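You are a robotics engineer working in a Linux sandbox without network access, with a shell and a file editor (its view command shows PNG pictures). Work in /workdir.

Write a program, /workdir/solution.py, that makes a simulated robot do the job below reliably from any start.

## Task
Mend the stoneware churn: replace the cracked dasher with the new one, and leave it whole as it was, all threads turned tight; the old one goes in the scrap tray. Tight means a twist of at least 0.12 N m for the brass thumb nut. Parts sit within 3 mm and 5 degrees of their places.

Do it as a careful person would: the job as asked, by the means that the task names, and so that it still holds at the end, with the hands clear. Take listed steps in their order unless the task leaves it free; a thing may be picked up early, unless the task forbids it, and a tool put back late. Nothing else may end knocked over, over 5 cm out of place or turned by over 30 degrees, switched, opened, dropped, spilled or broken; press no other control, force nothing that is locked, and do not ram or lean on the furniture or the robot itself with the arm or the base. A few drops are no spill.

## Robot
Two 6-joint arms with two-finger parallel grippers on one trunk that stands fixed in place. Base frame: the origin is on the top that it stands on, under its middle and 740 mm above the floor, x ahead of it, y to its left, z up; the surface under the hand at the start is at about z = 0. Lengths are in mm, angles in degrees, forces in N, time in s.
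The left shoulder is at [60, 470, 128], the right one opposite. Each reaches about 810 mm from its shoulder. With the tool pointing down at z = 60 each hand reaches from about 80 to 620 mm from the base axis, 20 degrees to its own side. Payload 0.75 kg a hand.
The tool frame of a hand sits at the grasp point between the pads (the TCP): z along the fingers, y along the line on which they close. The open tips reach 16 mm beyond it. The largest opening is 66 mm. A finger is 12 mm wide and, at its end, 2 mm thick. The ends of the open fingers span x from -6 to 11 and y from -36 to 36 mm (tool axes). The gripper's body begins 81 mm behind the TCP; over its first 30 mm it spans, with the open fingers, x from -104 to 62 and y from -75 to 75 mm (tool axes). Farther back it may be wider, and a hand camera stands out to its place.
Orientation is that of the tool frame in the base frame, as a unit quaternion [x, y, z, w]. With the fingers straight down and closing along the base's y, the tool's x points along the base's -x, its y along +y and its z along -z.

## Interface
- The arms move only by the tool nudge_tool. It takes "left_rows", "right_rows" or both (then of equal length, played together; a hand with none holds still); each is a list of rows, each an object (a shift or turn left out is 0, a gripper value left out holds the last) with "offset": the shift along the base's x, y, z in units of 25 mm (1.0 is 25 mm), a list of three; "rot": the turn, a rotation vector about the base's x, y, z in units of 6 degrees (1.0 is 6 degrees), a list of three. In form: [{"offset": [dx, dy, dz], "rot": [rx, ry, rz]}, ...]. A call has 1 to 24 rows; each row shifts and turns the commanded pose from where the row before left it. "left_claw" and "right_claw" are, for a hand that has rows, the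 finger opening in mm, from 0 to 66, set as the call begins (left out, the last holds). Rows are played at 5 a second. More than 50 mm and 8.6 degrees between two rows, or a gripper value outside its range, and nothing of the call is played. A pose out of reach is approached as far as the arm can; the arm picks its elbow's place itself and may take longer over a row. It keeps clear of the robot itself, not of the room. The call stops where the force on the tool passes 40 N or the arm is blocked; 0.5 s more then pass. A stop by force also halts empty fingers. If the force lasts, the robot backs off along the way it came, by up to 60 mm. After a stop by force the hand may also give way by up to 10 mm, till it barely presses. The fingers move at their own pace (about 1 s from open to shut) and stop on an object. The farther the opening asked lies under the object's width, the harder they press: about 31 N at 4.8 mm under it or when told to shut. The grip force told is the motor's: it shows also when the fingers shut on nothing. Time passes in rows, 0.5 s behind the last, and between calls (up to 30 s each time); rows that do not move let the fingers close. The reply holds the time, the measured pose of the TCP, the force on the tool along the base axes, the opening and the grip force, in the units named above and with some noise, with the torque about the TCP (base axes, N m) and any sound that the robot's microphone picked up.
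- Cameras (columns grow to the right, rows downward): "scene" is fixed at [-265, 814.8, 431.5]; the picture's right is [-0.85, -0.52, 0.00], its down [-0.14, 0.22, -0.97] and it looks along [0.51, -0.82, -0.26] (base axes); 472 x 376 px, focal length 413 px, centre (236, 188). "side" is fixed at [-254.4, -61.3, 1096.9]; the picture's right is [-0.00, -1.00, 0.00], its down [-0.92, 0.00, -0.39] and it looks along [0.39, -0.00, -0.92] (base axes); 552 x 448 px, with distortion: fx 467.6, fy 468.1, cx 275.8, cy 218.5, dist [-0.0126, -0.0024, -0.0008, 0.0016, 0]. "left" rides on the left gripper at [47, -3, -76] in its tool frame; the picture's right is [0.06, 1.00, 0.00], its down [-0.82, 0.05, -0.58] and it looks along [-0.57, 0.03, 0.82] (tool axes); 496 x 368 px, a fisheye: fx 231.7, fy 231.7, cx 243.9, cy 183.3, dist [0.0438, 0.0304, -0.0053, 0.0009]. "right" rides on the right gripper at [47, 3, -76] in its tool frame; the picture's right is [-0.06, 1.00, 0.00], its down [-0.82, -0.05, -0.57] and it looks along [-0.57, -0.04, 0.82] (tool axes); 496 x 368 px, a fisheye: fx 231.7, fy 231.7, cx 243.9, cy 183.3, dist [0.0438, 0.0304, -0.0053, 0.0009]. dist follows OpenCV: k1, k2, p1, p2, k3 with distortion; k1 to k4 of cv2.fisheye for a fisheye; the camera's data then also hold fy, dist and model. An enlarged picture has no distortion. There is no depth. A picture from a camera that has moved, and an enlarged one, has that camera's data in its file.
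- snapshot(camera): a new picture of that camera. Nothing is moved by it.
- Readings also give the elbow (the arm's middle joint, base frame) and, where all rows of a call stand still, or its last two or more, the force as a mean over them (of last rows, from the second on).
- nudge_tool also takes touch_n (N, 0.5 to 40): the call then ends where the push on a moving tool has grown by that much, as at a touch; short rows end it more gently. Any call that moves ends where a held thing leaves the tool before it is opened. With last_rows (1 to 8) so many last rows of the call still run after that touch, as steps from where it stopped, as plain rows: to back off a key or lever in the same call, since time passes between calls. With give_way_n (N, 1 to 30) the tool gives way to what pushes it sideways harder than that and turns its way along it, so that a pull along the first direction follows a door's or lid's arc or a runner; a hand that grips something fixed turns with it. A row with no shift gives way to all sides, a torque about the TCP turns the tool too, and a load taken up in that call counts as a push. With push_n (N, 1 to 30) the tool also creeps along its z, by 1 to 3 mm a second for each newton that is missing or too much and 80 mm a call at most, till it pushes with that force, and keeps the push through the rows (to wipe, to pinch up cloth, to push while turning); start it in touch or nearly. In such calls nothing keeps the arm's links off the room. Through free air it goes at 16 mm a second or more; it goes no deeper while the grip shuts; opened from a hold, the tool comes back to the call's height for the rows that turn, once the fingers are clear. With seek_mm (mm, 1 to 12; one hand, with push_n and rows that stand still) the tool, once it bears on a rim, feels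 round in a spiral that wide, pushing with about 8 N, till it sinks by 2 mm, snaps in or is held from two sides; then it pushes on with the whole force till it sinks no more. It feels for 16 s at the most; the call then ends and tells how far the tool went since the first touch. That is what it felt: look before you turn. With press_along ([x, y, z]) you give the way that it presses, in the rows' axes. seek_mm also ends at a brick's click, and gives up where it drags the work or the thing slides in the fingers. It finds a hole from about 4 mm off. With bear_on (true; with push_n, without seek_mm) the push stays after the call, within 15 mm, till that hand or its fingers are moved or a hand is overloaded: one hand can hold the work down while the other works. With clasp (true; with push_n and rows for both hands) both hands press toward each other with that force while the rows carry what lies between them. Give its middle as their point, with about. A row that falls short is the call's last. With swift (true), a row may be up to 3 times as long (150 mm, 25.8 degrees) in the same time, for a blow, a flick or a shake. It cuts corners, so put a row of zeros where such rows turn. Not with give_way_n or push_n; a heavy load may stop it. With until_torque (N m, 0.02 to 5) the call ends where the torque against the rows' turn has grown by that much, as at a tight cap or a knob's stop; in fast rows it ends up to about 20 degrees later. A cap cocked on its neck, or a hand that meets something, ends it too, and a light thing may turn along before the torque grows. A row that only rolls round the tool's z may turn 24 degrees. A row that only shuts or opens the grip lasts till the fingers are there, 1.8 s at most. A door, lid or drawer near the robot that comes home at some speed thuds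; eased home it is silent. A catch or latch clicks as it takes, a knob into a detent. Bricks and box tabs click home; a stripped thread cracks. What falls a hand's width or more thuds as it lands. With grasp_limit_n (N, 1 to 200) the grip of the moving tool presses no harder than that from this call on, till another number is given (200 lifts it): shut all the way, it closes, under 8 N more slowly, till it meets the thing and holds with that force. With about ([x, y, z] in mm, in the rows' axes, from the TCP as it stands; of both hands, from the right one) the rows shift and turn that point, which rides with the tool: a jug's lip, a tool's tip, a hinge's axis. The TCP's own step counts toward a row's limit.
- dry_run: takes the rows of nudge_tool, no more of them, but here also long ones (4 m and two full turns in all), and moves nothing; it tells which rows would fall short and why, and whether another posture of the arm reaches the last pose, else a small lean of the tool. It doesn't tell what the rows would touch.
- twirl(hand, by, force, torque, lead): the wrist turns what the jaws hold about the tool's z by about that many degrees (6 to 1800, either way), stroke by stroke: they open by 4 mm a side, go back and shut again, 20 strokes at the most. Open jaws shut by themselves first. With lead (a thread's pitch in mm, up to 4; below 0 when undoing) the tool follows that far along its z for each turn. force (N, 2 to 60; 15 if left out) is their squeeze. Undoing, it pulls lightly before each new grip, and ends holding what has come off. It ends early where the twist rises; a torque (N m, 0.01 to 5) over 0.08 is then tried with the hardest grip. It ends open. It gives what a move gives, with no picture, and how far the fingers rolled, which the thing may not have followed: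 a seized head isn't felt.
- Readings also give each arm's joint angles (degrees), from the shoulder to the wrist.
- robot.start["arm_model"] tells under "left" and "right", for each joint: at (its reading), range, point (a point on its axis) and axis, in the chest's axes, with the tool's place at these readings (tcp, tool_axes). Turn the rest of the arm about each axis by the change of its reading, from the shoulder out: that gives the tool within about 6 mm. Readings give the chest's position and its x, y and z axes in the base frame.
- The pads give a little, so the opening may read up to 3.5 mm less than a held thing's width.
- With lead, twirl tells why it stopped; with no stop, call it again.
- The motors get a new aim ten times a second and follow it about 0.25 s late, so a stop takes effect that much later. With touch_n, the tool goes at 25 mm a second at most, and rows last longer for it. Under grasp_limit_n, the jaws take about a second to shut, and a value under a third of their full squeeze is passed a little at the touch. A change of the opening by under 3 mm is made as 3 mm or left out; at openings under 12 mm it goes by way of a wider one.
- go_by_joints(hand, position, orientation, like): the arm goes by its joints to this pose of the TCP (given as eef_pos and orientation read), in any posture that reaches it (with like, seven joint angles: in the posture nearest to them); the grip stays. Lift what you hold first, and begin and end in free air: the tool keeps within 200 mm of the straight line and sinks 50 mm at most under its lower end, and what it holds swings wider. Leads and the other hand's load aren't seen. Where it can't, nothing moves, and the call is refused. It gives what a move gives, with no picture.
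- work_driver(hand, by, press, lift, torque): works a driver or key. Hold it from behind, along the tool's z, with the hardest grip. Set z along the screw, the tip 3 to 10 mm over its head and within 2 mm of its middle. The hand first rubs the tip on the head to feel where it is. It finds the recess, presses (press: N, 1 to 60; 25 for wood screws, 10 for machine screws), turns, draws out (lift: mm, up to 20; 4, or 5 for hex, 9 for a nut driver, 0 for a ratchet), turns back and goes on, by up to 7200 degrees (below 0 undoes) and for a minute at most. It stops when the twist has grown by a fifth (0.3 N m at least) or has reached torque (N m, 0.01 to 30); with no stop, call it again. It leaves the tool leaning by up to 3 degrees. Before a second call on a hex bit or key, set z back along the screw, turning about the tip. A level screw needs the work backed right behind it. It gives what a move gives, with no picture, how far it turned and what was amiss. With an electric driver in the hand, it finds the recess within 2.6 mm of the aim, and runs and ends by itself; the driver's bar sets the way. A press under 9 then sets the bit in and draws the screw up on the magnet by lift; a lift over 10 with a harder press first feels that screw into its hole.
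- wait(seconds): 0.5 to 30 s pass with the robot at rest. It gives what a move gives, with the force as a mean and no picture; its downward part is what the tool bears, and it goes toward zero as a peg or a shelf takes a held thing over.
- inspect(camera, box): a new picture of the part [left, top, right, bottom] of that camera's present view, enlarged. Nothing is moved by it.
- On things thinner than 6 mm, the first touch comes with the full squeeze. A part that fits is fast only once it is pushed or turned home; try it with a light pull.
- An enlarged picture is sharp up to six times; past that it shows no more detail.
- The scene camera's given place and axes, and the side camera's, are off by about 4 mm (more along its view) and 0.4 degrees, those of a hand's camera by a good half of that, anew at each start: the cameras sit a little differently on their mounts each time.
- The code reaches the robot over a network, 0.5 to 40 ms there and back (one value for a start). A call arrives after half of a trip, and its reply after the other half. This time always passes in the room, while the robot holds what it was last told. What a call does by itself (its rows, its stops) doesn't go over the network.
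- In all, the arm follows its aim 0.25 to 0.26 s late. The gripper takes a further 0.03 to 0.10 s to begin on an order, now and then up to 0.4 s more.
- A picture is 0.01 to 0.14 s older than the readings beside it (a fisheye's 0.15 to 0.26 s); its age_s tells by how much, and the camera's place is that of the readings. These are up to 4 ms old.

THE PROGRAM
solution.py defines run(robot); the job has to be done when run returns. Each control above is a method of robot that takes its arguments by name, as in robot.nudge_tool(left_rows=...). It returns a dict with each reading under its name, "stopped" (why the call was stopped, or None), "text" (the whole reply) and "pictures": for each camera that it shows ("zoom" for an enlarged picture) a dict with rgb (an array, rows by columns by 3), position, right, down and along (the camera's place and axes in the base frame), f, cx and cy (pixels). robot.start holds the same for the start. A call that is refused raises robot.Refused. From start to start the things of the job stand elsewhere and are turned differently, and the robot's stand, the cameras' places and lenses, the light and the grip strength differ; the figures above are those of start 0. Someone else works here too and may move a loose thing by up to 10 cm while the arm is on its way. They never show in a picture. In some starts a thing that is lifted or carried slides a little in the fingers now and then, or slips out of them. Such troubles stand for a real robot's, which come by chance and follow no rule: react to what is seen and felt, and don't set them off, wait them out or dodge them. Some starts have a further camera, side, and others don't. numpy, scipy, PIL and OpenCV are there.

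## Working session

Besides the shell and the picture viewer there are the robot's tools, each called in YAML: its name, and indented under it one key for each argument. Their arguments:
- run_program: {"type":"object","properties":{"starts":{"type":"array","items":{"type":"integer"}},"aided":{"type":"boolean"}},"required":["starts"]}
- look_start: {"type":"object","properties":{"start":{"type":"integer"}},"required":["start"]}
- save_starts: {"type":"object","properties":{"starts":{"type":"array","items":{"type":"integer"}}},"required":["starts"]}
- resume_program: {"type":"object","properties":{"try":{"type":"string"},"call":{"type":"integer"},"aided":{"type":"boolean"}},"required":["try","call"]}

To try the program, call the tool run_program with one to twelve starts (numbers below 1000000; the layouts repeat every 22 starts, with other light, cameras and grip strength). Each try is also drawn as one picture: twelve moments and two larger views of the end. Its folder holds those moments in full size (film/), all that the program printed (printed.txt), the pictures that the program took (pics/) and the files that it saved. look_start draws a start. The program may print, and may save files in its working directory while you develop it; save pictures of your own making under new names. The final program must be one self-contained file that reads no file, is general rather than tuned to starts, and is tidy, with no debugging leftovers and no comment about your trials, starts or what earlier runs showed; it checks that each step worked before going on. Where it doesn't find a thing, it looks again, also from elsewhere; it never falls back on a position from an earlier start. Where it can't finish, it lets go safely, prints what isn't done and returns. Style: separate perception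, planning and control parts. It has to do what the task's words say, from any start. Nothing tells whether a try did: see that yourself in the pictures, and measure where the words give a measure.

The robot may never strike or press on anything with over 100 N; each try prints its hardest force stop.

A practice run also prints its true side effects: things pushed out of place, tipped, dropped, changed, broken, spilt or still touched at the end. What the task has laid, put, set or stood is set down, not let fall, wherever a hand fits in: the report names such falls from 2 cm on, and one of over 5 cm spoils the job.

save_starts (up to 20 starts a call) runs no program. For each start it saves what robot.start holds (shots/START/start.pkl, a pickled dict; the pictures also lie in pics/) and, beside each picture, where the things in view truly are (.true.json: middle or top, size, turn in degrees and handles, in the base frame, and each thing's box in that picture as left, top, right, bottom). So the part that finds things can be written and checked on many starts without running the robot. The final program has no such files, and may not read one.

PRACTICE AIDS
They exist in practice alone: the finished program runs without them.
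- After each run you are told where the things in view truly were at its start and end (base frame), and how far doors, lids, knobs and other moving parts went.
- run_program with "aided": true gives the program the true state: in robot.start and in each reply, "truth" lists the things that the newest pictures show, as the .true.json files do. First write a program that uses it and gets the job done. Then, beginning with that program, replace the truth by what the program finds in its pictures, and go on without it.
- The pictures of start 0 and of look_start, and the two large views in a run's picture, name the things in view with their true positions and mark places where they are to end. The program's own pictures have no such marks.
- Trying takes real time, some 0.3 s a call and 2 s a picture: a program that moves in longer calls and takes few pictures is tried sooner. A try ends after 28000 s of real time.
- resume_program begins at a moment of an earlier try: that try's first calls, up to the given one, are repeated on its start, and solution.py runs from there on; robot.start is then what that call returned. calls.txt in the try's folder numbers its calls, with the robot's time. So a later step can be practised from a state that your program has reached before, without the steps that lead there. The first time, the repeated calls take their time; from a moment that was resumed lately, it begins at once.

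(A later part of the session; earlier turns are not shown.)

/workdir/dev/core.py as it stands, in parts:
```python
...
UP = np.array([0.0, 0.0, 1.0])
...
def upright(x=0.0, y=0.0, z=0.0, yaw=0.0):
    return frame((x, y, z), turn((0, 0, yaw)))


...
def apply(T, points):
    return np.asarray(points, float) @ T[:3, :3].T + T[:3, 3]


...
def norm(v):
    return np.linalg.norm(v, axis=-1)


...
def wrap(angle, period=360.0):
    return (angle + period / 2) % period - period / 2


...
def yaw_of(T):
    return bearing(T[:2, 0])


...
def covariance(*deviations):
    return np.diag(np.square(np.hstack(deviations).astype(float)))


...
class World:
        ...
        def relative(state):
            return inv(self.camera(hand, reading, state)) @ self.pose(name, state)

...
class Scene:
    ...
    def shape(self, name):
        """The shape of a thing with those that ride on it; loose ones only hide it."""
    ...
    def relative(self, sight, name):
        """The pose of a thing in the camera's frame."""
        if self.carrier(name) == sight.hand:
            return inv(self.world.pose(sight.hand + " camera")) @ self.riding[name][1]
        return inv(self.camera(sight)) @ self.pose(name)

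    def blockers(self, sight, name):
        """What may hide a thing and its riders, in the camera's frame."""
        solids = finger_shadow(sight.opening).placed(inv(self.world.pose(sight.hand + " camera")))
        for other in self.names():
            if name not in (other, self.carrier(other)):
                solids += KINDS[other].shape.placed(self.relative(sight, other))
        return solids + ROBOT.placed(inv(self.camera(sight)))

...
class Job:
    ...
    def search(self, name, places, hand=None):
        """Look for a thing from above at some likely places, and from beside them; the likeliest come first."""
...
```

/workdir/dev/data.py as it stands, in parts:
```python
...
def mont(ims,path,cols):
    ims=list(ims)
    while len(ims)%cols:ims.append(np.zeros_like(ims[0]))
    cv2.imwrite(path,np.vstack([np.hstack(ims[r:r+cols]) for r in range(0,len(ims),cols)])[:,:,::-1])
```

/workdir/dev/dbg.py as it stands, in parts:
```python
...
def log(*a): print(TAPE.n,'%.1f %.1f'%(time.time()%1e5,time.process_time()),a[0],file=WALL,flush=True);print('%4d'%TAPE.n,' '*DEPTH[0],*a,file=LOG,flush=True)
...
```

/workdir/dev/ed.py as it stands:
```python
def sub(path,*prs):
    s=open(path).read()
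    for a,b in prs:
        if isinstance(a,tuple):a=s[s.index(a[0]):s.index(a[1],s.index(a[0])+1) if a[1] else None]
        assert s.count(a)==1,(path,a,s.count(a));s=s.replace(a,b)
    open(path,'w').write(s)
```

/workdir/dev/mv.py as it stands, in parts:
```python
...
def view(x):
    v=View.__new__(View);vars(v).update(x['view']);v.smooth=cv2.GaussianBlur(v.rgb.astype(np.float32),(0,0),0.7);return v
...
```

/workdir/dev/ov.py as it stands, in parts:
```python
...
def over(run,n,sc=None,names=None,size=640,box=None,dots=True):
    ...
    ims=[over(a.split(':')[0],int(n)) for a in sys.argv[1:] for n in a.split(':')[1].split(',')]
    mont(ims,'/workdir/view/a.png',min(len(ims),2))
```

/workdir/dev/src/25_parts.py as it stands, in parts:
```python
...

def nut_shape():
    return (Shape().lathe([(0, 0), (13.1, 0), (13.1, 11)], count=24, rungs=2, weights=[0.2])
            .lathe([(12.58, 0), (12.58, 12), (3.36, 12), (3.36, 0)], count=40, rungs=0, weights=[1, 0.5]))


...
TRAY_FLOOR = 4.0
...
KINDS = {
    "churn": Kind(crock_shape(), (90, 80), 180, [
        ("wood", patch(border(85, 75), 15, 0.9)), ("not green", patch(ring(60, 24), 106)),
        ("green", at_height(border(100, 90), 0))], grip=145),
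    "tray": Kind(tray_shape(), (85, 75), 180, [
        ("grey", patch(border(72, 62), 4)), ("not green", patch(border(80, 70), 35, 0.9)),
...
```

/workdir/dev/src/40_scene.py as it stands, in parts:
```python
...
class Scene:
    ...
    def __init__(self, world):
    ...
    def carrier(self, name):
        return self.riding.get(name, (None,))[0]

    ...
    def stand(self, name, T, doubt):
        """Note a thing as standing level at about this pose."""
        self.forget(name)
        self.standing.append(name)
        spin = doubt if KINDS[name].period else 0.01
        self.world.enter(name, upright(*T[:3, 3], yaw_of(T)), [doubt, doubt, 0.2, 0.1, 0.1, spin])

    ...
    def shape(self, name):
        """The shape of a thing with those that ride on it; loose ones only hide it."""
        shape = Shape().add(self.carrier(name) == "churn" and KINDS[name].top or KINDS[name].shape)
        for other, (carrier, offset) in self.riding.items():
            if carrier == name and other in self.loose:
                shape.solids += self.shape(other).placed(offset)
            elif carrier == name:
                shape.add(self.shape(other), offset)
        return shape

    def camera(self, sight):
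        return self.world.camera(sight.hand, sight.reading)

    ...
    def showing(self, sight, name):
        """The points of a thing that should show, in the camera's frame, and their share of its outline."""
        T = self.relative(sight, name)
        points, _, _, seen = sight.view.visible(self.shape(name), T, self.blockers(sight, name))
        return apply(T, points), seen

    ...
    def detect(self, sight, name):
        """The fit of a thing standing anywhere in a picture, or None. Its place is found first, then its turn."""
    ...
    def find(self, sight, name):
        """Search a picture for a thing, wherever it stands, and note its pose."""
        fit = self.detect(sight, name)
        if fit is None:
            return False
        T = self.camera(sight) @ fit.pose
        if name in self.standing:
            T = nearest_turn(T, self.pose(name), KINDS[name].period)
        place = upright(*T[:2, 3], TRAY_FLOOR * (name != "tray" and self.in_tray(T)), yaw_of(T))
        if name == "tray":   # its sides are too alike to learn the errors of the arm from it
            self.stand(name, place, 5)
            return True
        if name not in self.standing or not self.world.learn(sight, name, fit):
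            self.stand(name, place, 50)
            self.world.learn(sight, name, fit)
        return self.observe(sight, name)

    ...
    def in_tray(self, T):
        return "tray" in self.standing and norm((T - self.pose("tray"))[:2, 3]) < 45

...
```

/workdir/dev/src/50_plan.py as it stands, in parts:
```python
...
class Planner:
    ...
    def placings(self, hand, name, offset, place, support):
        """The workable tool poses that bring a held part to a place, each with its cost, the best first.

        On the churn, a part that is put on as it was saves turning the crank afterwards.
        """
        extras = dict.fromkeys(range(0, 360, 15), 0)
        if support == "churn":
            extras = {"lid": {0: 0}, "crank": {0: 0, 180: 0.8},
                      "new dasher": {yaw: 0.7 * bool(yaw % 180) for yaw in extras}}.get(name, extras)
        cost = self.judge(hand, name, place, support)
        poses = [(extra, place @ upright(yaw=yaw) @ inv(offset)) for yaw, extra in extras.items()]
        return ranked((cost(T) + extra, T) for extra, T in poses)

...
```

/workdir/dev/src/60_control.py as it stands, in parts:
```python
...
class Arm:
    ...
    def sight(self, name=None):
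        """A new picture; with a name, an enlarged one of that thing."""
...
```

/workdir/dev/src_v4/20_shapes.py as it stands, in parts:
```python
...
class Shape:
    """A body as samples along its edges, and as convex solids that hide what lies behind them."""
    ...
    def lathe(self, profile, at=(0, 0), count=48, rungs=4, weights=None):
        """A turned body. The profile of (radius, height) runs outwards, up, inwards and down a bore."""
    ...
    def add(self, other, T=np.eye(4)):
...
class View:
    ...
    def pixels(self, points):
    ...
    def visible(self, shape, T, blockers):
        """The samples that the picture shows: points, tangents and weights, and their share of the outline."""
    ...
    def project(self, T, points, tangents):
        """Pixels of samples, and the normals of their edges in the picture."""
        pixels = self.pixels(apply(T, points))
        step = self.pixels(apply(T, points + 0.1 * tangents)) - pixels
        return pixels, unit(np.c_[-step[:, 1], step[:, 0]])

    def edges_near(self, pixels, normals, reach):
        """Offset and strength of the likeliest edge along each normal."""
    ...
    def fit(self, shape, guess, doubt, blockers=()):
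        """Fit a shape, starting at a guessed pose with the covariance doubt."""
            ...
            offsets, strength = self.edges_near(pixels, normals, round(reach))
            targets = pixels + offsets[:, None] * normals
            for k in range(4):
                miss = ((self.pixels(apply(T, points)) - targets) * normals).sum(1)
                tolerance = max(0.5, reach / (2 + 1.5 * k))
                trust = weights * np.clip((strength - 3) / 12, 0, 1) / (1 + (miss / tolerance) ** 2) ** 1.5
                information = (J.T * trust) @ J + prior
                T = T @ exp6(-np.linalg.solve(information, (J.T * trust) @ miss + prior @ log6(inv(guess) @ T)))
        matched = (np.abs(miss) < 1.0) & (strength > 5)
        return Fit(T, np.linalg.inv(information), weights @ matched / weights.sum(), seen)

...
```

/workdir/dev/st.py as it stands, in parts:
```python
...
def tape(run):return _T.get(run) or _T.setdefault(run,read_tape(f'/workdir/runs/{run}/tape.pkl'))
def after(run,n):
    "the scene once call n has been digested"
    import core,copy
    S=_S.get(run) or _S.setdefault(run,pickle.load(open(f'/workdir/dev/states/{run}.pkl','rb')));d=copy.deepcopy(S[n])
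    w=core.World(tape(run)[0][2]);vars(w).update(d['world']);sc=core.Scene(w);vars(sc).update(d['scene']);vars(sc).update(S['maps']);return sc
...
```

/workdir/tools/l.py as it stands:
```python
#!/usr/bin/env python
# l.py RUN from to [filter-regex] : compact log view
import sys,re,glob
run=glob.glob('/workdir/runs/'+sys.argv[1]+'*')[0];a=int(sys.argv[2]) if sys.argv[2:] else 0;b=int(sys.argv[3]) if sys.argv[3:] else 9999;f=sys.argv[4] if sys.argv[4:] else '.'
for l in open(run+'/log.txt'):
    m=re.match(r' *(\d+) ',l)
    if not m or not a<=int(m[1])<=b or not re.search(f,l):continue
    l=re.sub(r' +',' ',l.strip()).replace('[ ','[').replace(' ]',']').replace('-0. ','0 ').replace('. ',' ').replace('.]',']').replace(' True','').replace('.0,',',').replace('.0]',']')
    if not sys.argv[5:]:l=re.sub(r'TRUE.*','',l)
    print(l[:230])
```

```bash
cd /workdir/dev; export OMP_NUM_THREADS=1 OPENBLAS_NUM_THREADS=1; sed -n '/^class View/,/def fit(/p' src/20_shapes.py | tail -n +10; python - <<'E'
from ov import *
np.set_printoptions(precision=1,suppress=True,linewidth=200)
ims=[]
for run,n in (('026_start33',403),('026_start33',409)):
    sc=after(run,n);s=sight(run,n,sc);T=sc.relative(s,'nut');c=s.view.pixels(T[:3,3]);b=(c[0]-40,c[1]-40,c[0]+40,c[1]+40)
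    ims+=[over(run,n,box=b,dots=False,size=480),over(run,n,box=b,size=480)]
    f=s.view.fit(sc.shape('nut'),T,covariance(1,1,1,.3,.3,.01),sc.blockers(s,'nut'));print(f.match)
    P,tg,w,_=s.view.visible(sc.shape('nut'),f.pose,sc.blockers(s,'nut'));uv,nn=s.view.project(f.pose,P,tg);off,stg=s.view.edges_near(uv,nn,2);print(np.c_[w,off,stg][::3].T)
mont(ims,'/workdir/view/a.png',2)
E
```

```text
        self.centre = np.array([picture["cx"], picture["cy"]], float) - 0.5
        self.fisheye, self.dist = picture.get("model") == "fisheye", picture.get("dist")
        self.smooth = cv2.GaussianBlur(self.rgb.astype(np.float32), (0, 0), 0.7)

    def pixels(self, points):
        if self.fisheye:
            r = norm(points[..., :2]) + 1e-9
            angle = np.minimum(np.arctan2(r, points[..., 2]), 1.6)
            flat = points[..., :2] * (angle * np.polyval([*self.dist[::-1], 1], angle ** 2) / r)[..., None]
        else:
            flat = points[..., :2] / np.maximum(points[..., 2:], 1e-3)
            if self.dist is not None:
                flat = flat * np.polyval([*self.dist[1::-1], 1], np.minimum(norm(flat) ** 2, 2))[..., None]
        return flat * self.focal + self.centre

    def inside(self, pixels, margin=0):
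        return ((pixels >= margin) & (pixels <= self.size - 1 - margin)).all(-1)

    def showing(self, shape, T):
        """The samples that the shape itself doesn't hide: points, tangents and weights."""
        eye = inv(T)[:3, 3]
        points, tangents, weights = shape.outline(eye, self.focal[0])
        keep = np.flatnonzero(weights)
        keep = keep[~hidden(points[keep], eye, shape.solids, -0.15)]
        return points[keep], tangents[keep], weights[keep]

    def visible(self, shape, T, blockers):
        """The samples that the picture shows: points, tangents and weights, and their share of the outline."""
        points, tangents, weights = self.showing(shape, T)
        ahead = apply(T, points)
        pixels = self.pixels(ahead)
        weights = weights * np.minimum(norm(self.pixels(apply(T, points + tangents)) - pixels) / 4, 1)
        keep = np.flatnonzero(self.inside(pixels, 3) & (ahead[:, 2] > 5))
        keep = keep[~hidden(ahead[keep], np.zeros(3), blockers)]
        return points[keep], tangents[keep], weights[keep], weights[keep].sum() / (weights.sum() + 1e-9)

    def project(self, T, points, tangents):
        """Pixels of samples, and the normals of their edges in the picture."""
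        pixels = self.pixels(apply(T, points))
        step = self.pixels(apply(T, points + 0.1 * tangents)) - pixels
        return pixels, unit(np.c_[-step[:, 1], step[:, 0]])

    def edges_near(self, pixels, normals, reach):
        """Offset and strength of the likeliest edge along each normal."""
        offsets = np.arange(-reach - 1, reach + 1.01, 0.5)
        lines = pixels[:, None] + offsets[None, :, None] * normals[:, None]
        across = (normals[:, ::-1] * [1, -1])[:, None]
        profile = sum(cv2.remap(self.smooth, (lines + k * across).astype(np.float32), None, cv2.INTER_LINEAR,
                                borderMode=cv2.BORDER_REPLICATE) for k in (-1.5, 0, 1.5)) / 3
        slope, offsets = norm(profile[:, 2:] - profile[:, :-2]), offsets[1:-1]
        peak = (slope[:, 1:-1] >= slope[:, :-2]) & (slope[:, 1:-1] > slope[:, 2:])
        score = peak * np.sqrt(slope[:, 1:-1]) * np.exp(-0.5 * (offsets[1:-1] / (0.7 * reach)) ** 2)
        best, rows = score.argmax(1) + 1, np.arange(len(pixels))
        a, b, c = (slope[rows, best + k] for k in (-1, 0, 1))
        found = score.max(1) > 0
        return found * (offsets[best] + 0.25 * (a - c) / np.minimum(a - 2 * b + c, -1e-6)), found * b

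    def table_colours(self):
        """The shares of red and blue, against green, in the pixels that look like the table."""
        hue, saturation, value = cv2.split(cv2.cvtColor(self.smooth / 255, cv2.COLOR_RGB2HSV))
        pixels = self.smooth[(55 < hue) & (hue < 170) & (saturation > 0.2) & (value > 0.15)]
        return pixels / pixels[:, 1:2]

    def colours(self, balance):
        """For each kind of colour, a picture that is 1 where it shows, -1 where not, and 0 where it is black."""
        hue, saturation, value = cv2.split(cv2.cvtColor(np.float32(self.smooth * balance / 255), cv2.COLOR_RGB2HSV))
        green = (68 < hue) & (hue < 150) & (saturation > 0.25)
        masks = {"green": green, "not green": ~green, "grey": saturation <= 0.25,
                 "wood": (12 < hue) & (hue < 62) & (saturation > 0.33),
                 "red": (np.abs(wrap(hue)) < 16) & (saturation > 0.5)}
        return {name: np.float32((2 * mask - 1) * (value > 0.1)) for name, mask in masks.items()}

    def best_shift(self, pixels, normals, weights, reach):
        """The shift of a whole outline that brings most of it onto edges."""
        steps = np.linspace(-reach, reach, 2 * min(int(reach), 14) + 1)
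        shifts = np.stack(np.meshgrid(steps, steps), -1).reshape(-1, 1, 2)
        sides = [cv2.remap(self.smooth, np.float32(pixels + shifts + k * normals), None, cv2.INTER_LINEAR,
                           borderMode=cv2.BORDER_REPLICATE) for k in (-1, 1)]
        scores = np.sqrt(np.minimum(norm(sides[0] - sides[1]), 80)) @ weights
        return shifts[(scores * (1 - 0.15 * norm(shifts[:, 0]) / reach)).argmax(), 0]

    def fit(self, shape, guess, doubt, blockers=()):
0.6654123781742142
[[ 0.2  0.2  0.2  0.5  0.5  0.5  0.5  0.9  0.9  0.9  1.   1.   0.9  0.9  0.9  0.1  0.1  0.1  0.1  0.1  0.1  0.1  0.1  0.1  0.1  0.1  0.1  1.   1. ]
 [ 1.1  0.3  1.1 -0.   0.  -0.3 -0.1  1.5  1.1 -0.8  1.   0.1  0.2 -0.1  0.3 -0.2  0.1  0.4  0.  -0.2 -0.5 -0.4 -0.5 -0.4 -0.5 -0.6 -0.2  1.5 -1.1]
 [14.2 10.1 19.  54.9 98.  21.5 13.3 21.6 15.9  8.8 13.3 20.  12.2 14.4 19.7 24.  21.  21.6 22.7 24.7 23.  24.4 26.  25.7 23.8 24.8 23.2 10.2 18.2]]
0.6873379912319977
[[ 0.1  0.1  0.1  0.1  0.3  0.3  0.3  0.3  0.3  0.3  0.3  0.   0.   0.   0.   0.   0.   0.   0.2]
 [ 0.1  1.4 -0.2  0.2  1.7  1.4  0.6  0.1 -0.6 -0.5 -0.9  0.3  0.5  0.8 -1.3 -0.6 -0.   0.1  1.2]
 [16.9 23.3 25.2 29.3 25.1 23.4 18.2 13.3 17.4 21.7 23.1 24.6 25.9 26.1 18.1 18.  21.7 24.7 16.5]]
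```

View /workdir/view/a.png

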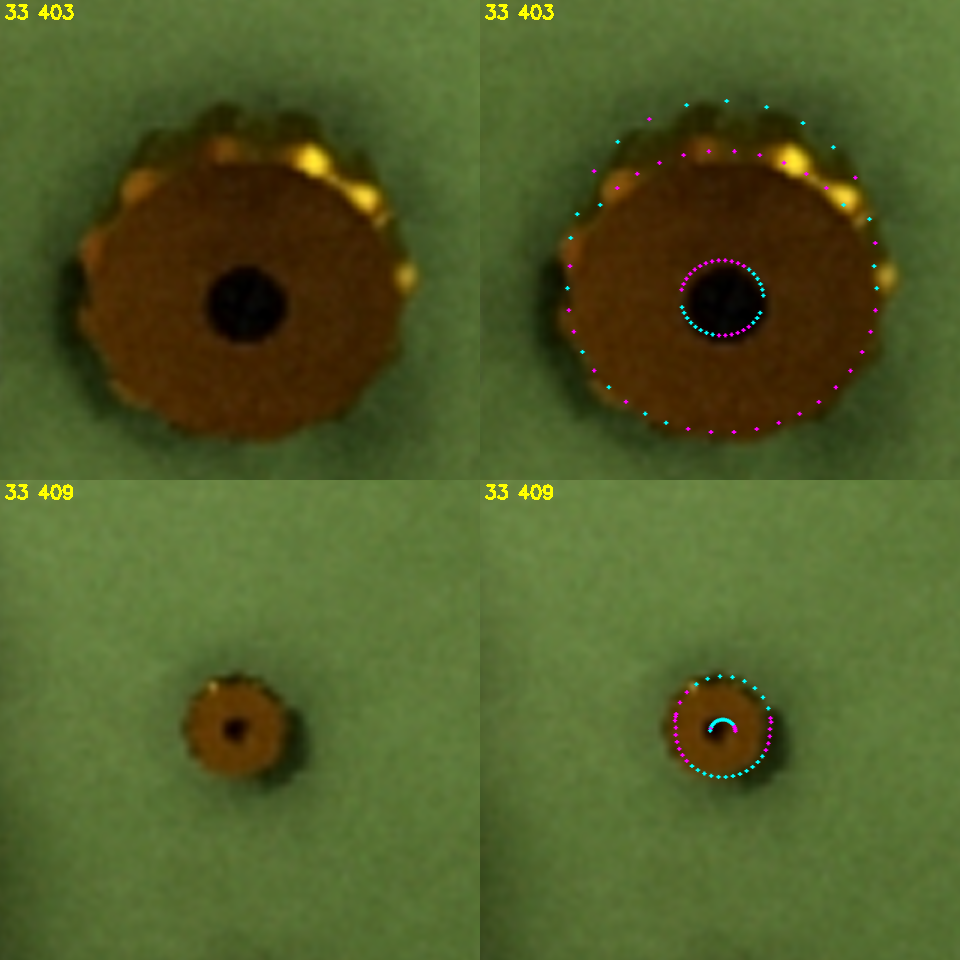

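```bash
cd /workdir/dev; export OMP_NUM_THREADS=1 OPENBLAS_NUM_THREADS=1; sed -n '/^class Shape/,/def lathe/p' src/20_shapes.py
```

```text
class Shape:
    """A body as samples along its edges, and as convex solids that hide what lies behind them."""

    def __init__(self):
        self.edges = np.zeros((0, 15))  # point, step to the next, normals and widths of the two faces, weight
        self.tubes = np.zeros((0, 6))   # point on an upright axis, radius, step to the next, side
        self.solids = []                # half-spaces: normal, offset

    def _edge(self, points, tangent, normal_a, normal_b, width_a, width_b, weight):
        columns = (points, tangent, normal_a, normal_b, [width_a, width_b, weight])
        self.edges = np.vstack([self.edges, np.hstack([np.broadcast_to(c, points.shape) for c in columns])])

    def lathe(self, profile, at=(0, 0), count=48, rungs=4, weights=None):
```

```bash
cd /workdir/dev; export OMP_NUM_THREADS=1 OPENBLAS_NUM_THREADS=1; python - <<'E'
from ed import sub
sub('src/20_shapes.py',
("    def __init__(self):\n        self.edges","    def __init__(self, rough=1.0):\n        self.rough = rough              # by how many pixels its edges may miss its outline\n        self.edges"),
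("matched = (np.abs(miss) < 1.0)","matched = (np.abs(miss) < shape.rough)"))
sub('src/25_parts.py',("""def nut_shape():
    return (Shape().lathe(""","""def nut_shape():
    \"\"\"Its knurling is left out.\"\"\"
    return (Shape(rough=1.5).lathe("""))
sub('src/40_scene.py',("shape = Shape().add(self.carrier(name)","shape = Shape(KINDS[name].shape.rough).add(self.carrier(name)"),
("""        place = upright(*T[:2, 3], TRAY_FLOOR * (name != "tray" and self.in_tray(T)), yaw_of(T))
        if name == "tray":   # its sides are too alike to learn the errors of the arm from it
            self.stand(name, place, 5)
            return True
""","""        if name == "tray":   # its edges are too alike to tell its distance, or to learn the errors of the arm from it
            eye, middle = self.camera(sight)[:3, 3], apply(T, 25 * UP)
            middle = eye + (middle - eye) * (eye[2] - 25) / (eye[2] - middle[2])
            self.stand(name, upright(*middle[:2], 0, yaw_of(T)), 5)
            return True
        place = upright(*T[:2, 3], TRAY_FLOOR * self.in_tray(T), yaw_of(T))
"""))
sub('src/50_plan.py',("""        On the churn, a part that is put on as it was saves turning the crank afterwards.
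        \"\"\"
        extras = dict.fromkeys(range(0, 360, 15), 0)
""","""        In the tray, a dasher has most room with its blades towards the corners.
        On the churn, a part that is put on as it was saves turning the crank afterwards.
        \"\"\"
        extras = {yaw: abs(wrap(yaw - 45, 90)) / 90 * (support == "tray") for yaw in range(0, 360, 15)}
"""))
E
python build.py dbg.py tape.py; cat > t_det2.py <<'E'
# detection of parts that stand on the table, in wide pictures from high up
from st import *
import sys,collections
np.set_printoptions(precision=1,suppress=True,linewidth=200)
names=sys.argv[1].split(',')
for run in sys.argv[2:]:
    t=tape(run);res=collections.defaultdict(list)
    for n,(name,kw,r) in enumerate(t):
        if name!='snapshot' or n<33 or n>len(t)-3:continue
        sc=after(run,n);s=sight(run,n,sc)
        for part in names:
            if part not in sc.standing or len(res[part])>=6:continue
            T=sc.relative(s,part);d=norm(T[:3,3])
            if sc.showing(s,part)[1]<.9 or not 200<d<420 or T[2,3]/d<.75:continue
            f=sc.detect(s,part)
            res[part].append('%d:%s'%(n,'--' if f is None else '%.2f'%f.match+'X'*(norm((f.pose-T)[:3,3])>15)))
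    print(run,*['%s %s'%(k,' '.join(v)) for k,v in res.items()],flush=True)
E
(python t_det2.py nut 025_start42 025_start49 026_start45 026_start32 022_start31 > /tmp/o1.txt 2>&1 &); python t_det2.py nut 026_start33 026_start35 023_start26 024_start27 021_start5 | tail; sleep 15; cat /tmp/o1.txt
```

```text
Traceback (most recent call last):
  File "/workdir/dev/t_det2.py", line 16, in <module>
    res[part].append('%d:%s'%(n,'--' if f is None else '%.2f'%f.match+'X'*(norm((f.pose-T)[:3,3])>15)))
                                                                      ~~~^^~~~~~~~~~~~~~~~~~~~~~~~~~~
TypeError: can't multiply sequence by non-int of type 'numpy.bool'Traceback (most recent call last):
  File "/workdir/dev/t_det2.py", line 16, in <module>
    res[part].append('%d:%s'%(n,'--' if f is None else '%.2f'%f.match+'X'*(norm((f.pose-T)[:3,3])>15)))
                                                                      ~~~^^~~~~~~~~~~~~~~~~~~~~~~~~~~
TypeError: can't multiply sequence by non-int of type 'numpy.bool'
```

```bash
cd /workdir/dev; export OMP_NUM_THREADS=1 OPENBLAS_NUM_THREADS=1; sed -i "s/'X'\*(norm((f.pose-T)\[:3,3\])>15)/'X'*int(norm((f.pose-T)[:3,3])>15)/" t_det2.py; (python t_det2.py nut 025_start42 025_start49 026_start45 026_start32 022_start31 > /tmp/o1.txt 2>&1 &); python t_det2.py nut 026_start33 026_start35 023_start26 024_start27 021_start5 | tail; sleep 15; cat /tmp/o1.txt
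```

```text
026_start33 nut 256:0.99 291:1.00 409:1.00
026_start35 nut 
023_start26 nut 178:1.00
024_start27 nut 
021_start5 nut 
025_start42 nut 208:1.00 209:1.00 398:1.00
025_start49 nut 
026_start45 nut 
026_start32 nut 210:1.00 346:0.96 360:0.98 363:0.97
022_start31 nut 162:0.89
```

run_program:
  starts: [47,28,29,30,34,36]
  aided: true

```text
start 47: the program ran to its end; ended at 567 s after 418 calls; force stops 0; side effects: none; picture: runs/027_start47/film.png
truly, at the start (base frame, mm): stoneware churn middle [216.0, 49.0, 77.0], turned -130.0 degrees; new dasher middle [81.0, -260.0, 56.0], turned 62.0 degrees; wooden churn lid middle [216.0, 49.0, 114.0], turned -130.0 degrees; red churn crank middle [199.0, 28.0, 149.0], turned -130.0 degrees; brass thumb nut middle [216.0, 49.0, 148.0], turned -130.0 degrees; crock scrap top [272.0, -216.0, 4.0], turned -77.0 degrees; scrap tray middle [272.0, -216.0, 18.0], turned -77.0 degrees; leaflet middle [495.0, 211.0, 133.0], turned -99.0 degrees
truly, at the end (base frame, mm): stoneware churn middle [214.0, 49.0, 77.0], turned -131.0 degrees; new dasher middle [214.0, 49.0, 86.0], turned 48.0 degrees; wooden churn lid middle [213.0, 49.0, 114.0], turned -131.0 degrees; red churn crank middle [197.0, 29.0, 149.0], turned -133.0 degrees; brass thumb nut middle [214.0, 49.0, 148.0], turned -44.0 degrees; cracked dasher middle [276.0, -215.0, 60.0], turned -151.0 degrees; crock scrap top [272.0, -216.0, 4.0], turned -77.0 degrees; leaflet middle [495.0, 211.0, 133.0], turned -99.0 degrees; scrap tray middle [272.0, -216.0, 18.0], turned -77.0 degrees
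The churn is mended.

start 28: the program ran to its end; ended at 635 s after 491 calls; force stops 0; side effects: none; picture: runs/027_start28/film.png
truly, at the start (base frame, mm): stoneware churn middle [97.0, 177.0, 77.0], turned -146.0 degrees; new dasher middle [0.0, -232.0, 56.0], turned 46.0 degrees; wooden churn lid middle [97.0, 177.0, 114.0], turned -146.0 degrees; red churn crank middle [75.0, 162.0, 149.0], turned -146.0 degrees; brass thumb nut middle [97.0, 177.0, 148.0], turned -146.0 degrees; crock scrap top [200.0, -216.0, 4.0], turned -122.0 degrees; leaflet middle [391.0, 140.0, 133.0], turned -102.0 degrees; scrap tray middle [200.0, -216.0, 18.0], turned -122.0 degrees
truly, at the end (base frame, mm): stoneware churn middle [93.0, 181.0, 77.0], turned -149.0 degrees; new dasher middle [93.0, 181.0, 86.0], turned 32.0 degrees; wooden churn lid middle [94.0, 180.0, 114.0], turned -149.0 degrees; red churn crank middle [71.0, 167.0, 149.0], turned -149.0 degrees; brass thumb nut middle [93.0, 181.0, 148.0], turned -87.0 degrees; cracked dasher middle [202.0, -216.0, 60.0], turned -167.0 degrees; crock scrap top [200.0, -216.0, 4.0], turned -122.0 degrees; leaflet middle [391.0, 140.0, 133.0], turned -102.0 degrees; scrap tray middle [200.0, -216.0, 18.0], turned -122.0 degrees
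The churn is mended.

start 29: the program ran to its end; ended at 627 s after 484 calls; force stops 0; side effects: none; picture: runs/027_start29/film.png
truly, at the start (base frame, mm): stoneware churn middle [218.0, 118.0, 77.0], turned -60.0 degrees; new dasher middle [-3.0, -199.0, 56.0], turned -86.0 degrees; wooden churn lid middle [218.0, 118.0, 114.0], turned -60.0 degrees; red churn crank middle [232.0, 95.0, 149.0], turned -60.0 degrees; brass thumb nut middle [218.0, 118.0, 148.0], turned -60.0 degrees; crock scrap top [167.0, -213.0, 4.0], turned -98.0 degrees; leaflet middle [463.0, 119.0, 133.0], turned -89.0 degrees; scrap tray middle [167.0, -213.0, 18.0], turned -98.0 degrees
truly, at the end (base frame, mm): stoneware churn middle [215.0, 120.0, 77.0], turned -62.0 degrees; new dasher middle [215.0, 120.0, 86.0], turned -60.0 degrees; wooden churn lid middle [216.0, 120.0, 114.0], turned -61.0 degrees; red churn crank middle [228.0, 97.0, 149.0], turned -60.0 degrees; brass thumb nut middle [215.0, 120.0, 148.0], turned -53.0 degrees; cracked dasher middle [167.0, -212.0, 60.0], turned -53.0 degrees; crock scrap top [167.0, -212.0, 4.0], turned -98.0 degrees; leaflet middle [463.0, 119.0, 133.0], turned -89.0 degrees; scrap tray middle [167.0, -212.0, 18.0], turned -98.0 degrees
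The churn is mended.

start 30: the program ran to its end; ended at 602 s after 465 calls; force stops 0; side effects: none; picture: runs/027_start30/film.png
truly, at the start (base frame, mm): stoneware churn middle [208.0, 70.0, 77.0], turned -62.0 degrees; new dasher middle [39.0, -247.0, 56.0], turned 108.0 degrees; wooden churn lid middle [208.0, 70.0, 114.0], turned -62.0 degrees; red churn crank middle [221.0, 46.0, 149.0], turned -62.0 degrees; brass thumb nut middle [208.0, 70.0, 148.0], turned -62.0 degrees; crock scrap top [242.0, -155.0, 4.0], turned -91.0 degrees; scrap tray middle [242.0, -155.0, 18.0], turned -91.0 degrees; leaflet middle [477.0, -33.0, 133.0], turned -97.0 degrees
truly, at the end (base frame, mm): stoneware churn middle [206.0, 72.0, 77.0], turned -63.0 degrees; new dasher middle [206.0, 72.0, 86.0], turned 118.0 degrees; wooden churn lid middle [206.0, 73.0, 114.0], turned -62.0 degrees; red churn crank middle [218.0, 48.0, 149.0], turned -64.0 degrees; brass thumb nut middle [206.0, 72.0, 148.0], turned 65.0 degrees; cracked dasher middle [247.0, -158.0, 60.0], turned -77.0 degrees; crock scrap top [242.0, -155.0, 4.0], turned -91.0 degrees; scrap tray middle [242.0, -155.0, 18.0], turned -91.0 degrees
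Setback: the hand was stopped on its way.
The churn is mended.

start 34: the program ran to its end; ended at 269 s after 167 calls; force stops 0; side effects: none; picture: runs/027_start34/film.png
truly, at the start (base frame, mm): stoneware churn middle [179.0, -38.0, 77.0], turned 142.0 degrees; new dasher middle [295.0, 268.0, 56.0], turned 80.0 degrees; wooden churn lid middle [179.0, -38.0, 114.0], turned 142.0 degrees; red churn crank middle [158.0, -22.0, 149.0], turned 142.0 degrees; brass thumb nut middle [179.0, -38.0, 148.0], turned 142.0 degrees; crock scrap top [133.0, 265.0, 4.0], turned 98.0 degrees; scrap tray middle [133.0, 265.0, 18.0], turned 98.0 degrees
truly, at the end (base frame, mm): stoneware churn middle [178.0, -39.0, 77.0], turned 143.0 degrees; new dasher middle [295.0, 268.0, 56.0], turned 80.0 degrees; wooden churn lid middle [179.0, -40.0, 114.0], turned 144.0 degrees; red churn crank middle [72.0, -208.0, 21.0], turned 116.0 degrees; brass thumb nut middle [363.0, -390.0, 6.0], turned -175.0 degrees; cracked dasher middle [178.0, -39.0, 86.0], turned 146.0 degrees; crock scrap top [133.0, 265.0, 4.0], turned 98.0 degrees; scrap tray middle [133.0, 265.0, 18.0], turned 98.0 degrees
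Setback: the hand was stopped.
Setback: the churn doesn't show where it was.
Setback: the churn doesn't show where it was.
Setback: the churn doesn't show where it was.
Setback: the churn doesn't show where it was.
Setback: the churn doesn't show where it was.
Not done: bring the lid to the table; bring the old dasher to the tray; bring the new dasher to the churn; bring the lid to the churn; put the crank back as it was; put the nut on and tighten it; look the churn over.

start 36: the program ran to its end; ended at 261 s after 162 calls; force stops 0; side effects: none; picture: runs/027_start36/film.png
truly, at the start (base frame, mm): stoneware churn middle [216.0, 124.0, 77.0], turned -147.0 degrees; new dasher middle [38.0, -234.0, 56.0], turned -42.0 degrees; wooden churn lid middle [216.0, 124.0, 114.0], turned -147.0 degrees; red churn crank middle [194.0, 109.0, 149.0], turned -147.0 degrees; brass thumb nut middle [216.0, 124.0, 148.0], turned -147.0 degrees; crock scrap top [236.0, -184.0, 4.0], turned -120.0 degrees; leaflet middle [506.0, 88.0, 133.0], turned -90.0 degrees; scrap tray middle [236.0, -184.0, 18.0], turned -120.0 degrees
truly, at the end (base frame, mm): stoneware churn middle [216.0, 124.0, 77.0], turned -147.0 degrees; new dasher middle [38.0, -234.0, 56.0], turned -42.0 degrees; wooden churn lid middle [215.0, 125.0, 114.0], turned -144.0 degrees; red churn crank middle [34.0, 224.0, 21.0], turned -96.0 degrees; brass thumb nut middle [315.0, 291.0, 6.0], turned -9.0 degrees; cracked dasher middle [215.0, 124.0, 86.0], turned -127.0 degrees; crock scrap top [236.0, -184.0, 4.0], turned -120.0 degrees; scrap tray middle [236.0, -184.0, 18.0], turned -120.0 degrees
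Setback: the hand was stopped.
Setback: the churn doesn't show where it was.
Setback: the churn doesn't show where it was.
Setback: the churn doesn't show where it was.
Setback: the churn doesn't show where it was.
Setback: the churn doesn't show where it was.
Not done: bring the lid to the table; bring the old dasher to the tray; bring the new dasher to the churn; bring the lid to the churn; put the crank back as it was; put the nut on and tighten it; look the churn over.
```

```bash
cd /workdir; python tools/l.py 027_start34 118 146 . 1 | cut -c1-190; echo;  python tools/l.py 027_start36 112 140 . 1 | grep -v ' s[0-9]' | cut -c1-190;  python tools/l.py 027_start30 0 999 'stopped in|!' | head -3| cut -c1-200
```

```text
118  r s14.0 <[80.1 -230.6 26.2]|-65 t4.4> [0 1 4] gap 7.5 [-0.2 0.8] lag 0.0 push -1
119  r s3.0 <[80 -229.7 21.7]|-65 t4.5> [0 0 6] gap 8.0 [-0.1 -0.1] lag 0.0 push 0
120  r s3.0 <[79.8 -229.7 18.8]|-65 t4.7> [2 -1 16] gap 5.1 [0.1 -0.1] lag 0.0 push 9
120 > let_go right crank
121  r relax <[79.9 -229.6 18.8]|-65 t4.8> F [1 -2 9] Tz -0.05 op 33.5
122  r let_go <[83.1 -235.8 76.4]|-66 t4.0> F [0 1 -7] Tz -0.02 op 50.4
123 # observe crank m 0.92 s 1.00 <[80 -229.8 -0]|116 t0.0> d [0.2 -0.3 0 0 0 1.1] TRUE(122) [72, -208] z[0, 42] yaw 116.0 tilt 0
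123 < attempt
123 > attempt step lid
123 > bring lid table
123 > take_hold right lid <[175.9 -36.3 136.5]|-105 t0.0>
123 > regard right churn <[175.9 -36.3 191.5]|-105 t0.0> 64
124  r travel <[177.3 -36.7 186.1]|-105 t0.5> F [-4 -12 -5] Tz 0.01 op 64.5
125 # observe churn m 0.88 s 0.84 <[175.7 -38.2 -0]|143 t0.0> d [-0.2 -0.1 0 0 0 -0] TRUE(124) [178, -39] z[0, 153] yaw 143.0 tilt 0
125 < regard sight
126 # measure lid m 0.97 s 0.90 <[175.6 -38.3 100.2]|143 t0.2> d [0.1 0.1 0.3 0.2 -0.1 0] off <[0 0.1 100.2]|-0 t0.2> TRUE(124) [178, -39] z[100, 128] yaw 143.0 tilt 0
127  r s25.0 <[176.6 -36 160.1]|-105 t0.3> [0 2 4] gap 23.4 [-0.4 -0.3] lag 0.0 push -2
128  r s14.0 <[176.4 -35.5 146.3]|-105 t0.3> [-1 3 5] gap 9.6 [-0.2 -0.8] lag 0.0 push -1
129  r s5.7 <[175.4 -36.3 140.4]|-105 t0.5> [0 2 4] gap 3.7 [0.8 -0] lag 0.0 push -1
130  r s3.2 <[176.9 -36.4 137.5]|-105 t0.4> [0 1 4] gap 0.8 [-0.7 0.1] lag 0.0 push -1
131  r grip <[177.3 -36.6 136.6]|-105 t0.4> F [1 8 4] Tz -0.02 op 44.9
131 > lift right lid
132  r s4.0 <[177.1 -37.6 136.9]|-105 t0.7> [0 0 -5] gap 66.4 [0.2 1] lag 3.7 push -4
133  r s4.0 <[177.1 -37.4 141.6]|-105 t0.9> [-2 -7 -7] gap 61.7 [0.2 0.8] lag 0.0 push -2
134  r step <[176 -37.6 160.4]|-105 t0.9> F [-1 -4 0] Tz 0.00 op 5.2 stopped in row 1 (right hand): the held thing left the tool; the commanded pose is now the measured one
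134 ! lift Trouble('the hand was stopped')
134 ! bring Trouble('the hand was stopped')
134 > recover lid
134 > withdraw right
136  r relax <[176 -37.6 160.5]|-105 t1.1> F [-1 -6 -3] Tz -0.02 op 21.1
137  r s25.0 <[175.8 -38.2 181.2]|-105 t1.5> [-1 -5 -5] gap 49.4 [0.3 1] lag 4.4 push -4
138  r s25.0 <[176.4 -37 208.6]|-105 t1.2> [-2 -6 -5] gap 21.9 [0.1 0.2] lag 0.0 push -4
139  r s13.1 <[176 -37.8 220.9]|-105 t1.2> [-3 -12 -6] gap 9.6 [0.5 1.2] lag 0.0 push -3
139 > locate lid
139 > find_on_churn lid
139 > over_churn right 0
139 < over_churn <[175.7 -38.2 215]|-105 t0.0>
139 > regard right churn <[175.7 -38.2 215]|-105 t0.0> 66
140  r travel <[175.8 -37.3 211.9]|-105 t0.3> F [5 15 4] Tz 0.03 op 65.8
141 # observe churn False m 0.48 s 0.87 <[175.7 -38.2 -0]|143 t0.0> d [0 0 0 0 0 0] TRUE(140) [178, -39] z[0, 153] yaw 143.0 tilt 0
141 # observe churn False m 0.48 s 0.87 <[175.7 -38.2 -0]|143 t0.0> d [0 0 0 0 0 0] TRUE(140) [178, -39] z[0, 153] yaw 143.0 tilt 0
141 # find churn False m 0.70 s 0.73 <[175.7 -38.2 -0]|143 t0.0> d [0 0 0 0 0 0] TRUE(140) [178, -39] z[0, 153] yaw 143.0 tilt 0
141 ! regard Trouble("the churn doesn't show where it was")
141 ! find_on_churn Trouble("the churn doesn't show where it was")
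141 ! locate Trouble("the churn doesn't show where it was")
141 ! recover Trouble("the churn doesn't show where it was")
141 > recover lid
141 > withdraw right
142  r relax <[175.9 -37.6 212.3]|-105 t0.3> F [-2 -8 -6] Tz 0.02 op 65.8
143  r s25.0 <[175.9 -37.3 236.7]|-105 t0.3> [-3 -13 -6] gap 45.6 [-0.1 -0.2] lag 0.0 push -3
144  r s25.0 <[175.4 -39.5 260.1]|-105 t0.4> [-4 -13 -8] gap 22.2 [0.3 2.2] lag 0.0 push -1
145  r s13.3 <[175.6 -37.4 273]|-105 t0.3> [-4 -14 -10] gap 9.3 [0.1 0.1] lag 0.0 push 0
145 > locate lid
145 > find_on_churn lid
145 > over_churn right 0
145 < over_churn <[175.7 -38.2 215]|-105 t0.0>
145 > regard right churn <[175.7 -38.2 215]|-105 t0.0> 66
146  r travel <[175 -39 212.1]|-105 t0.5> F [4 14 6] Tz -0.01 op 65.8

115 > let_go left crank
116  l relax <[39.4 248 21.1]|85 t5.1> F [-1 6 1] Tz -0.03 op 33.6
117  l let_go <[41.3 255.7 77.9]|86 t4.0> F [2 -1 -8] Tz 0.01 op 49.6
118 # observe crank m 0.88 s 1.00 <[39.5 249.5 0]|-95 t0.0> d [0.1 0.1 0 0 0 0] TRUE(117) [34, 224] z[0, 42] yaw -96.0 tilt 0
118 < attempt
118 > attempt step lid
118 > bring lid table
118 > take_hold left lid <[220.5 121.4 136.7]|115 t0.0>
118 > regard left churn <[220.5 121.4 191.7]|115 t0.0> 64
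119  l travel <[222.2 123.4 189.4]|115 t0.5> F [-5 10 -5] Tz 0.05 op 63.5
120 # observe churn m 0.80 s 0.84 <[219.5 122.9 -0]|-146 t0.0> d [0 -0.1 0 0 0 0.2] TRUE(119) [216, 124] z[0, 153] yaw -147.0 tilt 0
120 < regard sight
121 # measure lid m 0.87 s 0.89 <[219.6 123.1 100.1]|-146 t0.4> d [0 0.1 -0.1 0 0.1 0] off <[-0.2 -0.2 100.1]|-0 t0.4> TRUE(119) [216, 124] z[100, 128] yaw -147.0 tilt 0
126  l grip <[219.6 122.8 136.9]|115 t1.1> F [-4 5 0] Tz 0.00 op 44.7
126 > lift left lid
129  l step <[219.3 123.4 143.4]|115 t1.7> F [1 -4 2] Tz 0.01 op 18.6 stopped in row 1 (left hand): the held thing left the tool; the commanded pose is now the measured one
129 ! lift Trouble('the hand was stopped')
129 ! bring Trouble('the hand was stopped')
129 > recover lid
129 > withdraw left
131  l relax <[219.7 123.7 143.4]|115 t1.8> F [-1 1 -1] Tz 0.03 op 34.5
135 > locate lid
135 > find_on_churn lid
135 > over_churn left 0
135 < over_churn <[219.6 122.8 215]|115 t0.0>
135 > regard left churn <[219.6 122.8 215]|115 t0.0> 66
136  l travel <[220.3 121.9 214.3]|115 t0.1> F [6 -12 5] Tz 0.02 op 65.5
137 # observe churn False m 0.44 s 0.88 <[219.5 122.9 -0]|-146 t0.0> d [0 0 0 0 0 0] TRUE(136) [216, 124] z[0, 153] yaw -147.0 tilt 0
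137 # find churn False m 0.67 s 0.83 <[219.5 122.9 -0]|-146 t0.0> d [0 0 0 0 0 0] TRUE(136) [216, 124] z[0, 153] yaw -147.0 tilt 0
137 ! regard Trouble("the churn doesn't show where it was")
137 ! find_on_churn Trouble("the churn doesn't show where it was")
137 ! locate Trouble("the churn doesn't show where it was")
137 ! recover Trouble("the churn doesn't show where it was")
137 > recover lid
137 > withdraw left
138  l relax <[220.1 121.7 214.3]|115 t0.3> F [-3 4 -4] Tz 0.03 op 65.5
91  l travel <[176 134.1 197]|171 t0.2> F [0 2 -2] Tz -0.04 op 0.0 stopped in row 14 (left hand): the held thing left the tool; the commanded pose is now the measured one
91 ! set_down Trouble('the hand was stopped on its way')
91 ! bring Trouble('the hand was stopped on its way')
```

```bash
cd /workdir/dev; export OMP_NUM_THREADS=1 OPENBLAS_NUM_THREADS=1; python - <<'E'
from st import *
np.set_printoptions(precision=1,suppress=True,linewidth=200)
for run,h,a,b in (('027_start34','right',130,136),('027_start36','left',125,131),('027_start30','left',0,0),('027_start29','left',0,0),('024_start27','left',0,0)):
    t=tape(run)
    if not b:
        import re;a=int(re.search(r'(\d+) +> lift \w+ lid',open(f'/workdir/runs/{run}/log.txt').read())[1]);b=a+5
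    print(run)
    for n in range(a,b):
        r=t[n][2];l=[x for x in r.get('truth') or [] if 'lid' in x['name']]
        print(n,r['t'],r[h+'_eef_pos'][2],r[h+'_opening'],r[h+'_grip_force'],r[h+'_force'],[(x['foot_top_z'],x['tilt']) for x in l],[k for k in r if 'sound' in k or 'heard' in k],(r['stopped'] or '')[:30])
print(tape('027_start36')[129][2]['text'][:900])
E
```

```text
027_start34
130 223.2 139.0 64.5 0.1 [-0.2, 1.4, 4.2] [([100.0, 128.0], 0)] [] 
131 224.7 138.1 44.9 32.4 [1.1, 8.3, 3.7] [([100.0, 128.0], 0)] [] 
132 225.6 138.4 44.9 33.3 [-0.4, 0.2, -5.2] [([100.0, 128.0], 0)] [] 
133 226.3 143.1 44.9 32.7 [-2.4, -6.8, -6.6] [([105.0, 133.0], 0)] [] 
134 227.8 161.9 5.2 33.3 [-1.4, -3.5, 0.2] [([100.0, 128.0], 0)] [] stopped in row 1 (right hand):
135 228.6 161.9 5.2 33.4 [1.1, 7.4, 5.6] [([100.0, 128.0], 0)] [] 
027_start36
125 215.6 141.7 63.5 0.0 [1.4, -0.9, 5.4] [([100.0, 128.0], 0)] [] 
126 217.2 141.4 44.7 32.8 [-3.7, 5.3, -0.3] [([100.0, 128.0], 0)] [] 
127 217.9 143.5 44.7 32.8 [-2.9, 5.3, -6.8] [([102.0, 131.0], 0)] [] 
128 218.7 145.7 45.5 0.1 [-1.3, 4.5, -4.8] [([100.0, 128.0], 0)] [] 
129 219.8 148.0 18.6 33.4 [1.4, -4.2, 2.1] [([100.0, 128.0], 0)] [] stopped in row 1 (left hand): 
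130 220.6 147.9 18.6 32.6 [0.6, -1.9, 0.7] [([100.0, 128.0], 0)] [] 
027_start30
141 238.4 137.9 44.9 32.4 [-0.7, 0.8, -0.1] [([100.0, 128.0], 0)] [] 
142 239.2 138.5 44.9 32.6 [-2.8, 4.0, -5.2] [([100.0, 129.0], 0)] [] 
143 239.9 142.4 44.9 32.9 [-2.7, 5.4, -6.1] [([104.0, 133.0], 0)] [] 
144 240.6 146.2 44.9 32.5 [-2.3, 5.1, -6.7] [([108.0, 137.0], 0)] [] 
145 241.4 162.0 44.9 33.0 [0.0, -2.4, -8.2] [([123.0, 153.0], 1)] [] 
027_start29
127 219.1 134.7 44.9 32.2 [2.1, -5.9, 2.4] [([100.0, 128.0], 0)] [] 
128 219.8 135.3 44.9 32.4 [-2.7, 5.0, -7.3] [([101.0, 129.0], 0)] [] 
129 220.6 137.9 44.9 32.2 [-1.3, 2.6, -5.1] [([103.0, 132.0], 0)] [] 
130 221.3 140.7 44.9 31.8 [-2.3, 4.3, -8.2] [([106.0, 135.0], 0)] [] 
131 222.2 161.1 44.9 32.5 [-0.9, 0.9, -8.4] [([126.0, 155.0], 0)] [] 
024_start27
129 211.7 139.1 43.9 32.8 [3.5, -10.7, 7.1] [([100.0, 128.0], 0)] [] 
130 212.4 139.0 43.9 32.7 [0.0, 0.3, -1.6] [([100.0, 128.0], 0)] [] 
131 213.2 142.6 43.9 33.0 [-2.5, 6.4, -6.1] [([103.0, 132.0], 0)] [] 
132 213.9 145.4 43.9 32.5 [-0.7, 5.6, -5.6] [([106.0, 135.0], 0)] [] 
133 214.6 162.3 43.9 33.3 [0.4, -0.7, -7.8] [([122.0, 152.0], 1)] [] 
t: 219.8
left_eef_pos: [217.4, 128.9, 148.0]
left_orientation: [0.532, 0.846, 0.004, -0.027]
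left_force: [1.4, -4.2, 2.1]
left_wrist_torque: [0.25, 0.09, 0.01]
left_opening: 18.6
left_grip_force: 33.4
left_joint angles: [64.5, 6.8, 0.0, 97.0, 1.4, 79.2, -0.1]
left_elbow: [100.9, 385.0, 419.1]
right_eef_pos: [331.6, -445.6, 325.0]
right_orientation: [-0.029, 1.0, -0.006, -0.009]
right_force: [-0.4, -0.2, -0.1]
right_wrist_torque: [0.02, 0.01, -0.01]
right_opening: 66.1
right_grip_force: 0.2
right_joint angles: [5.6, -12.9, 0.0, 85.3, -0.7, 108.8, 2.1]
right_elbow: [51.1, -471.0, 434.0]
left joints allow a turn about the tool's z of: [170.0, -170.0]
chest position: [0.0, -0.1, 128.0]
chest axes: [[1.0, 0.0, 0.0], [0.0, 1.0, 0.0], [0.0, 0.0, 1.0]]
stopped in row 1 (left hand): the held thing left the tool; the commanded pose is now the measured one
```

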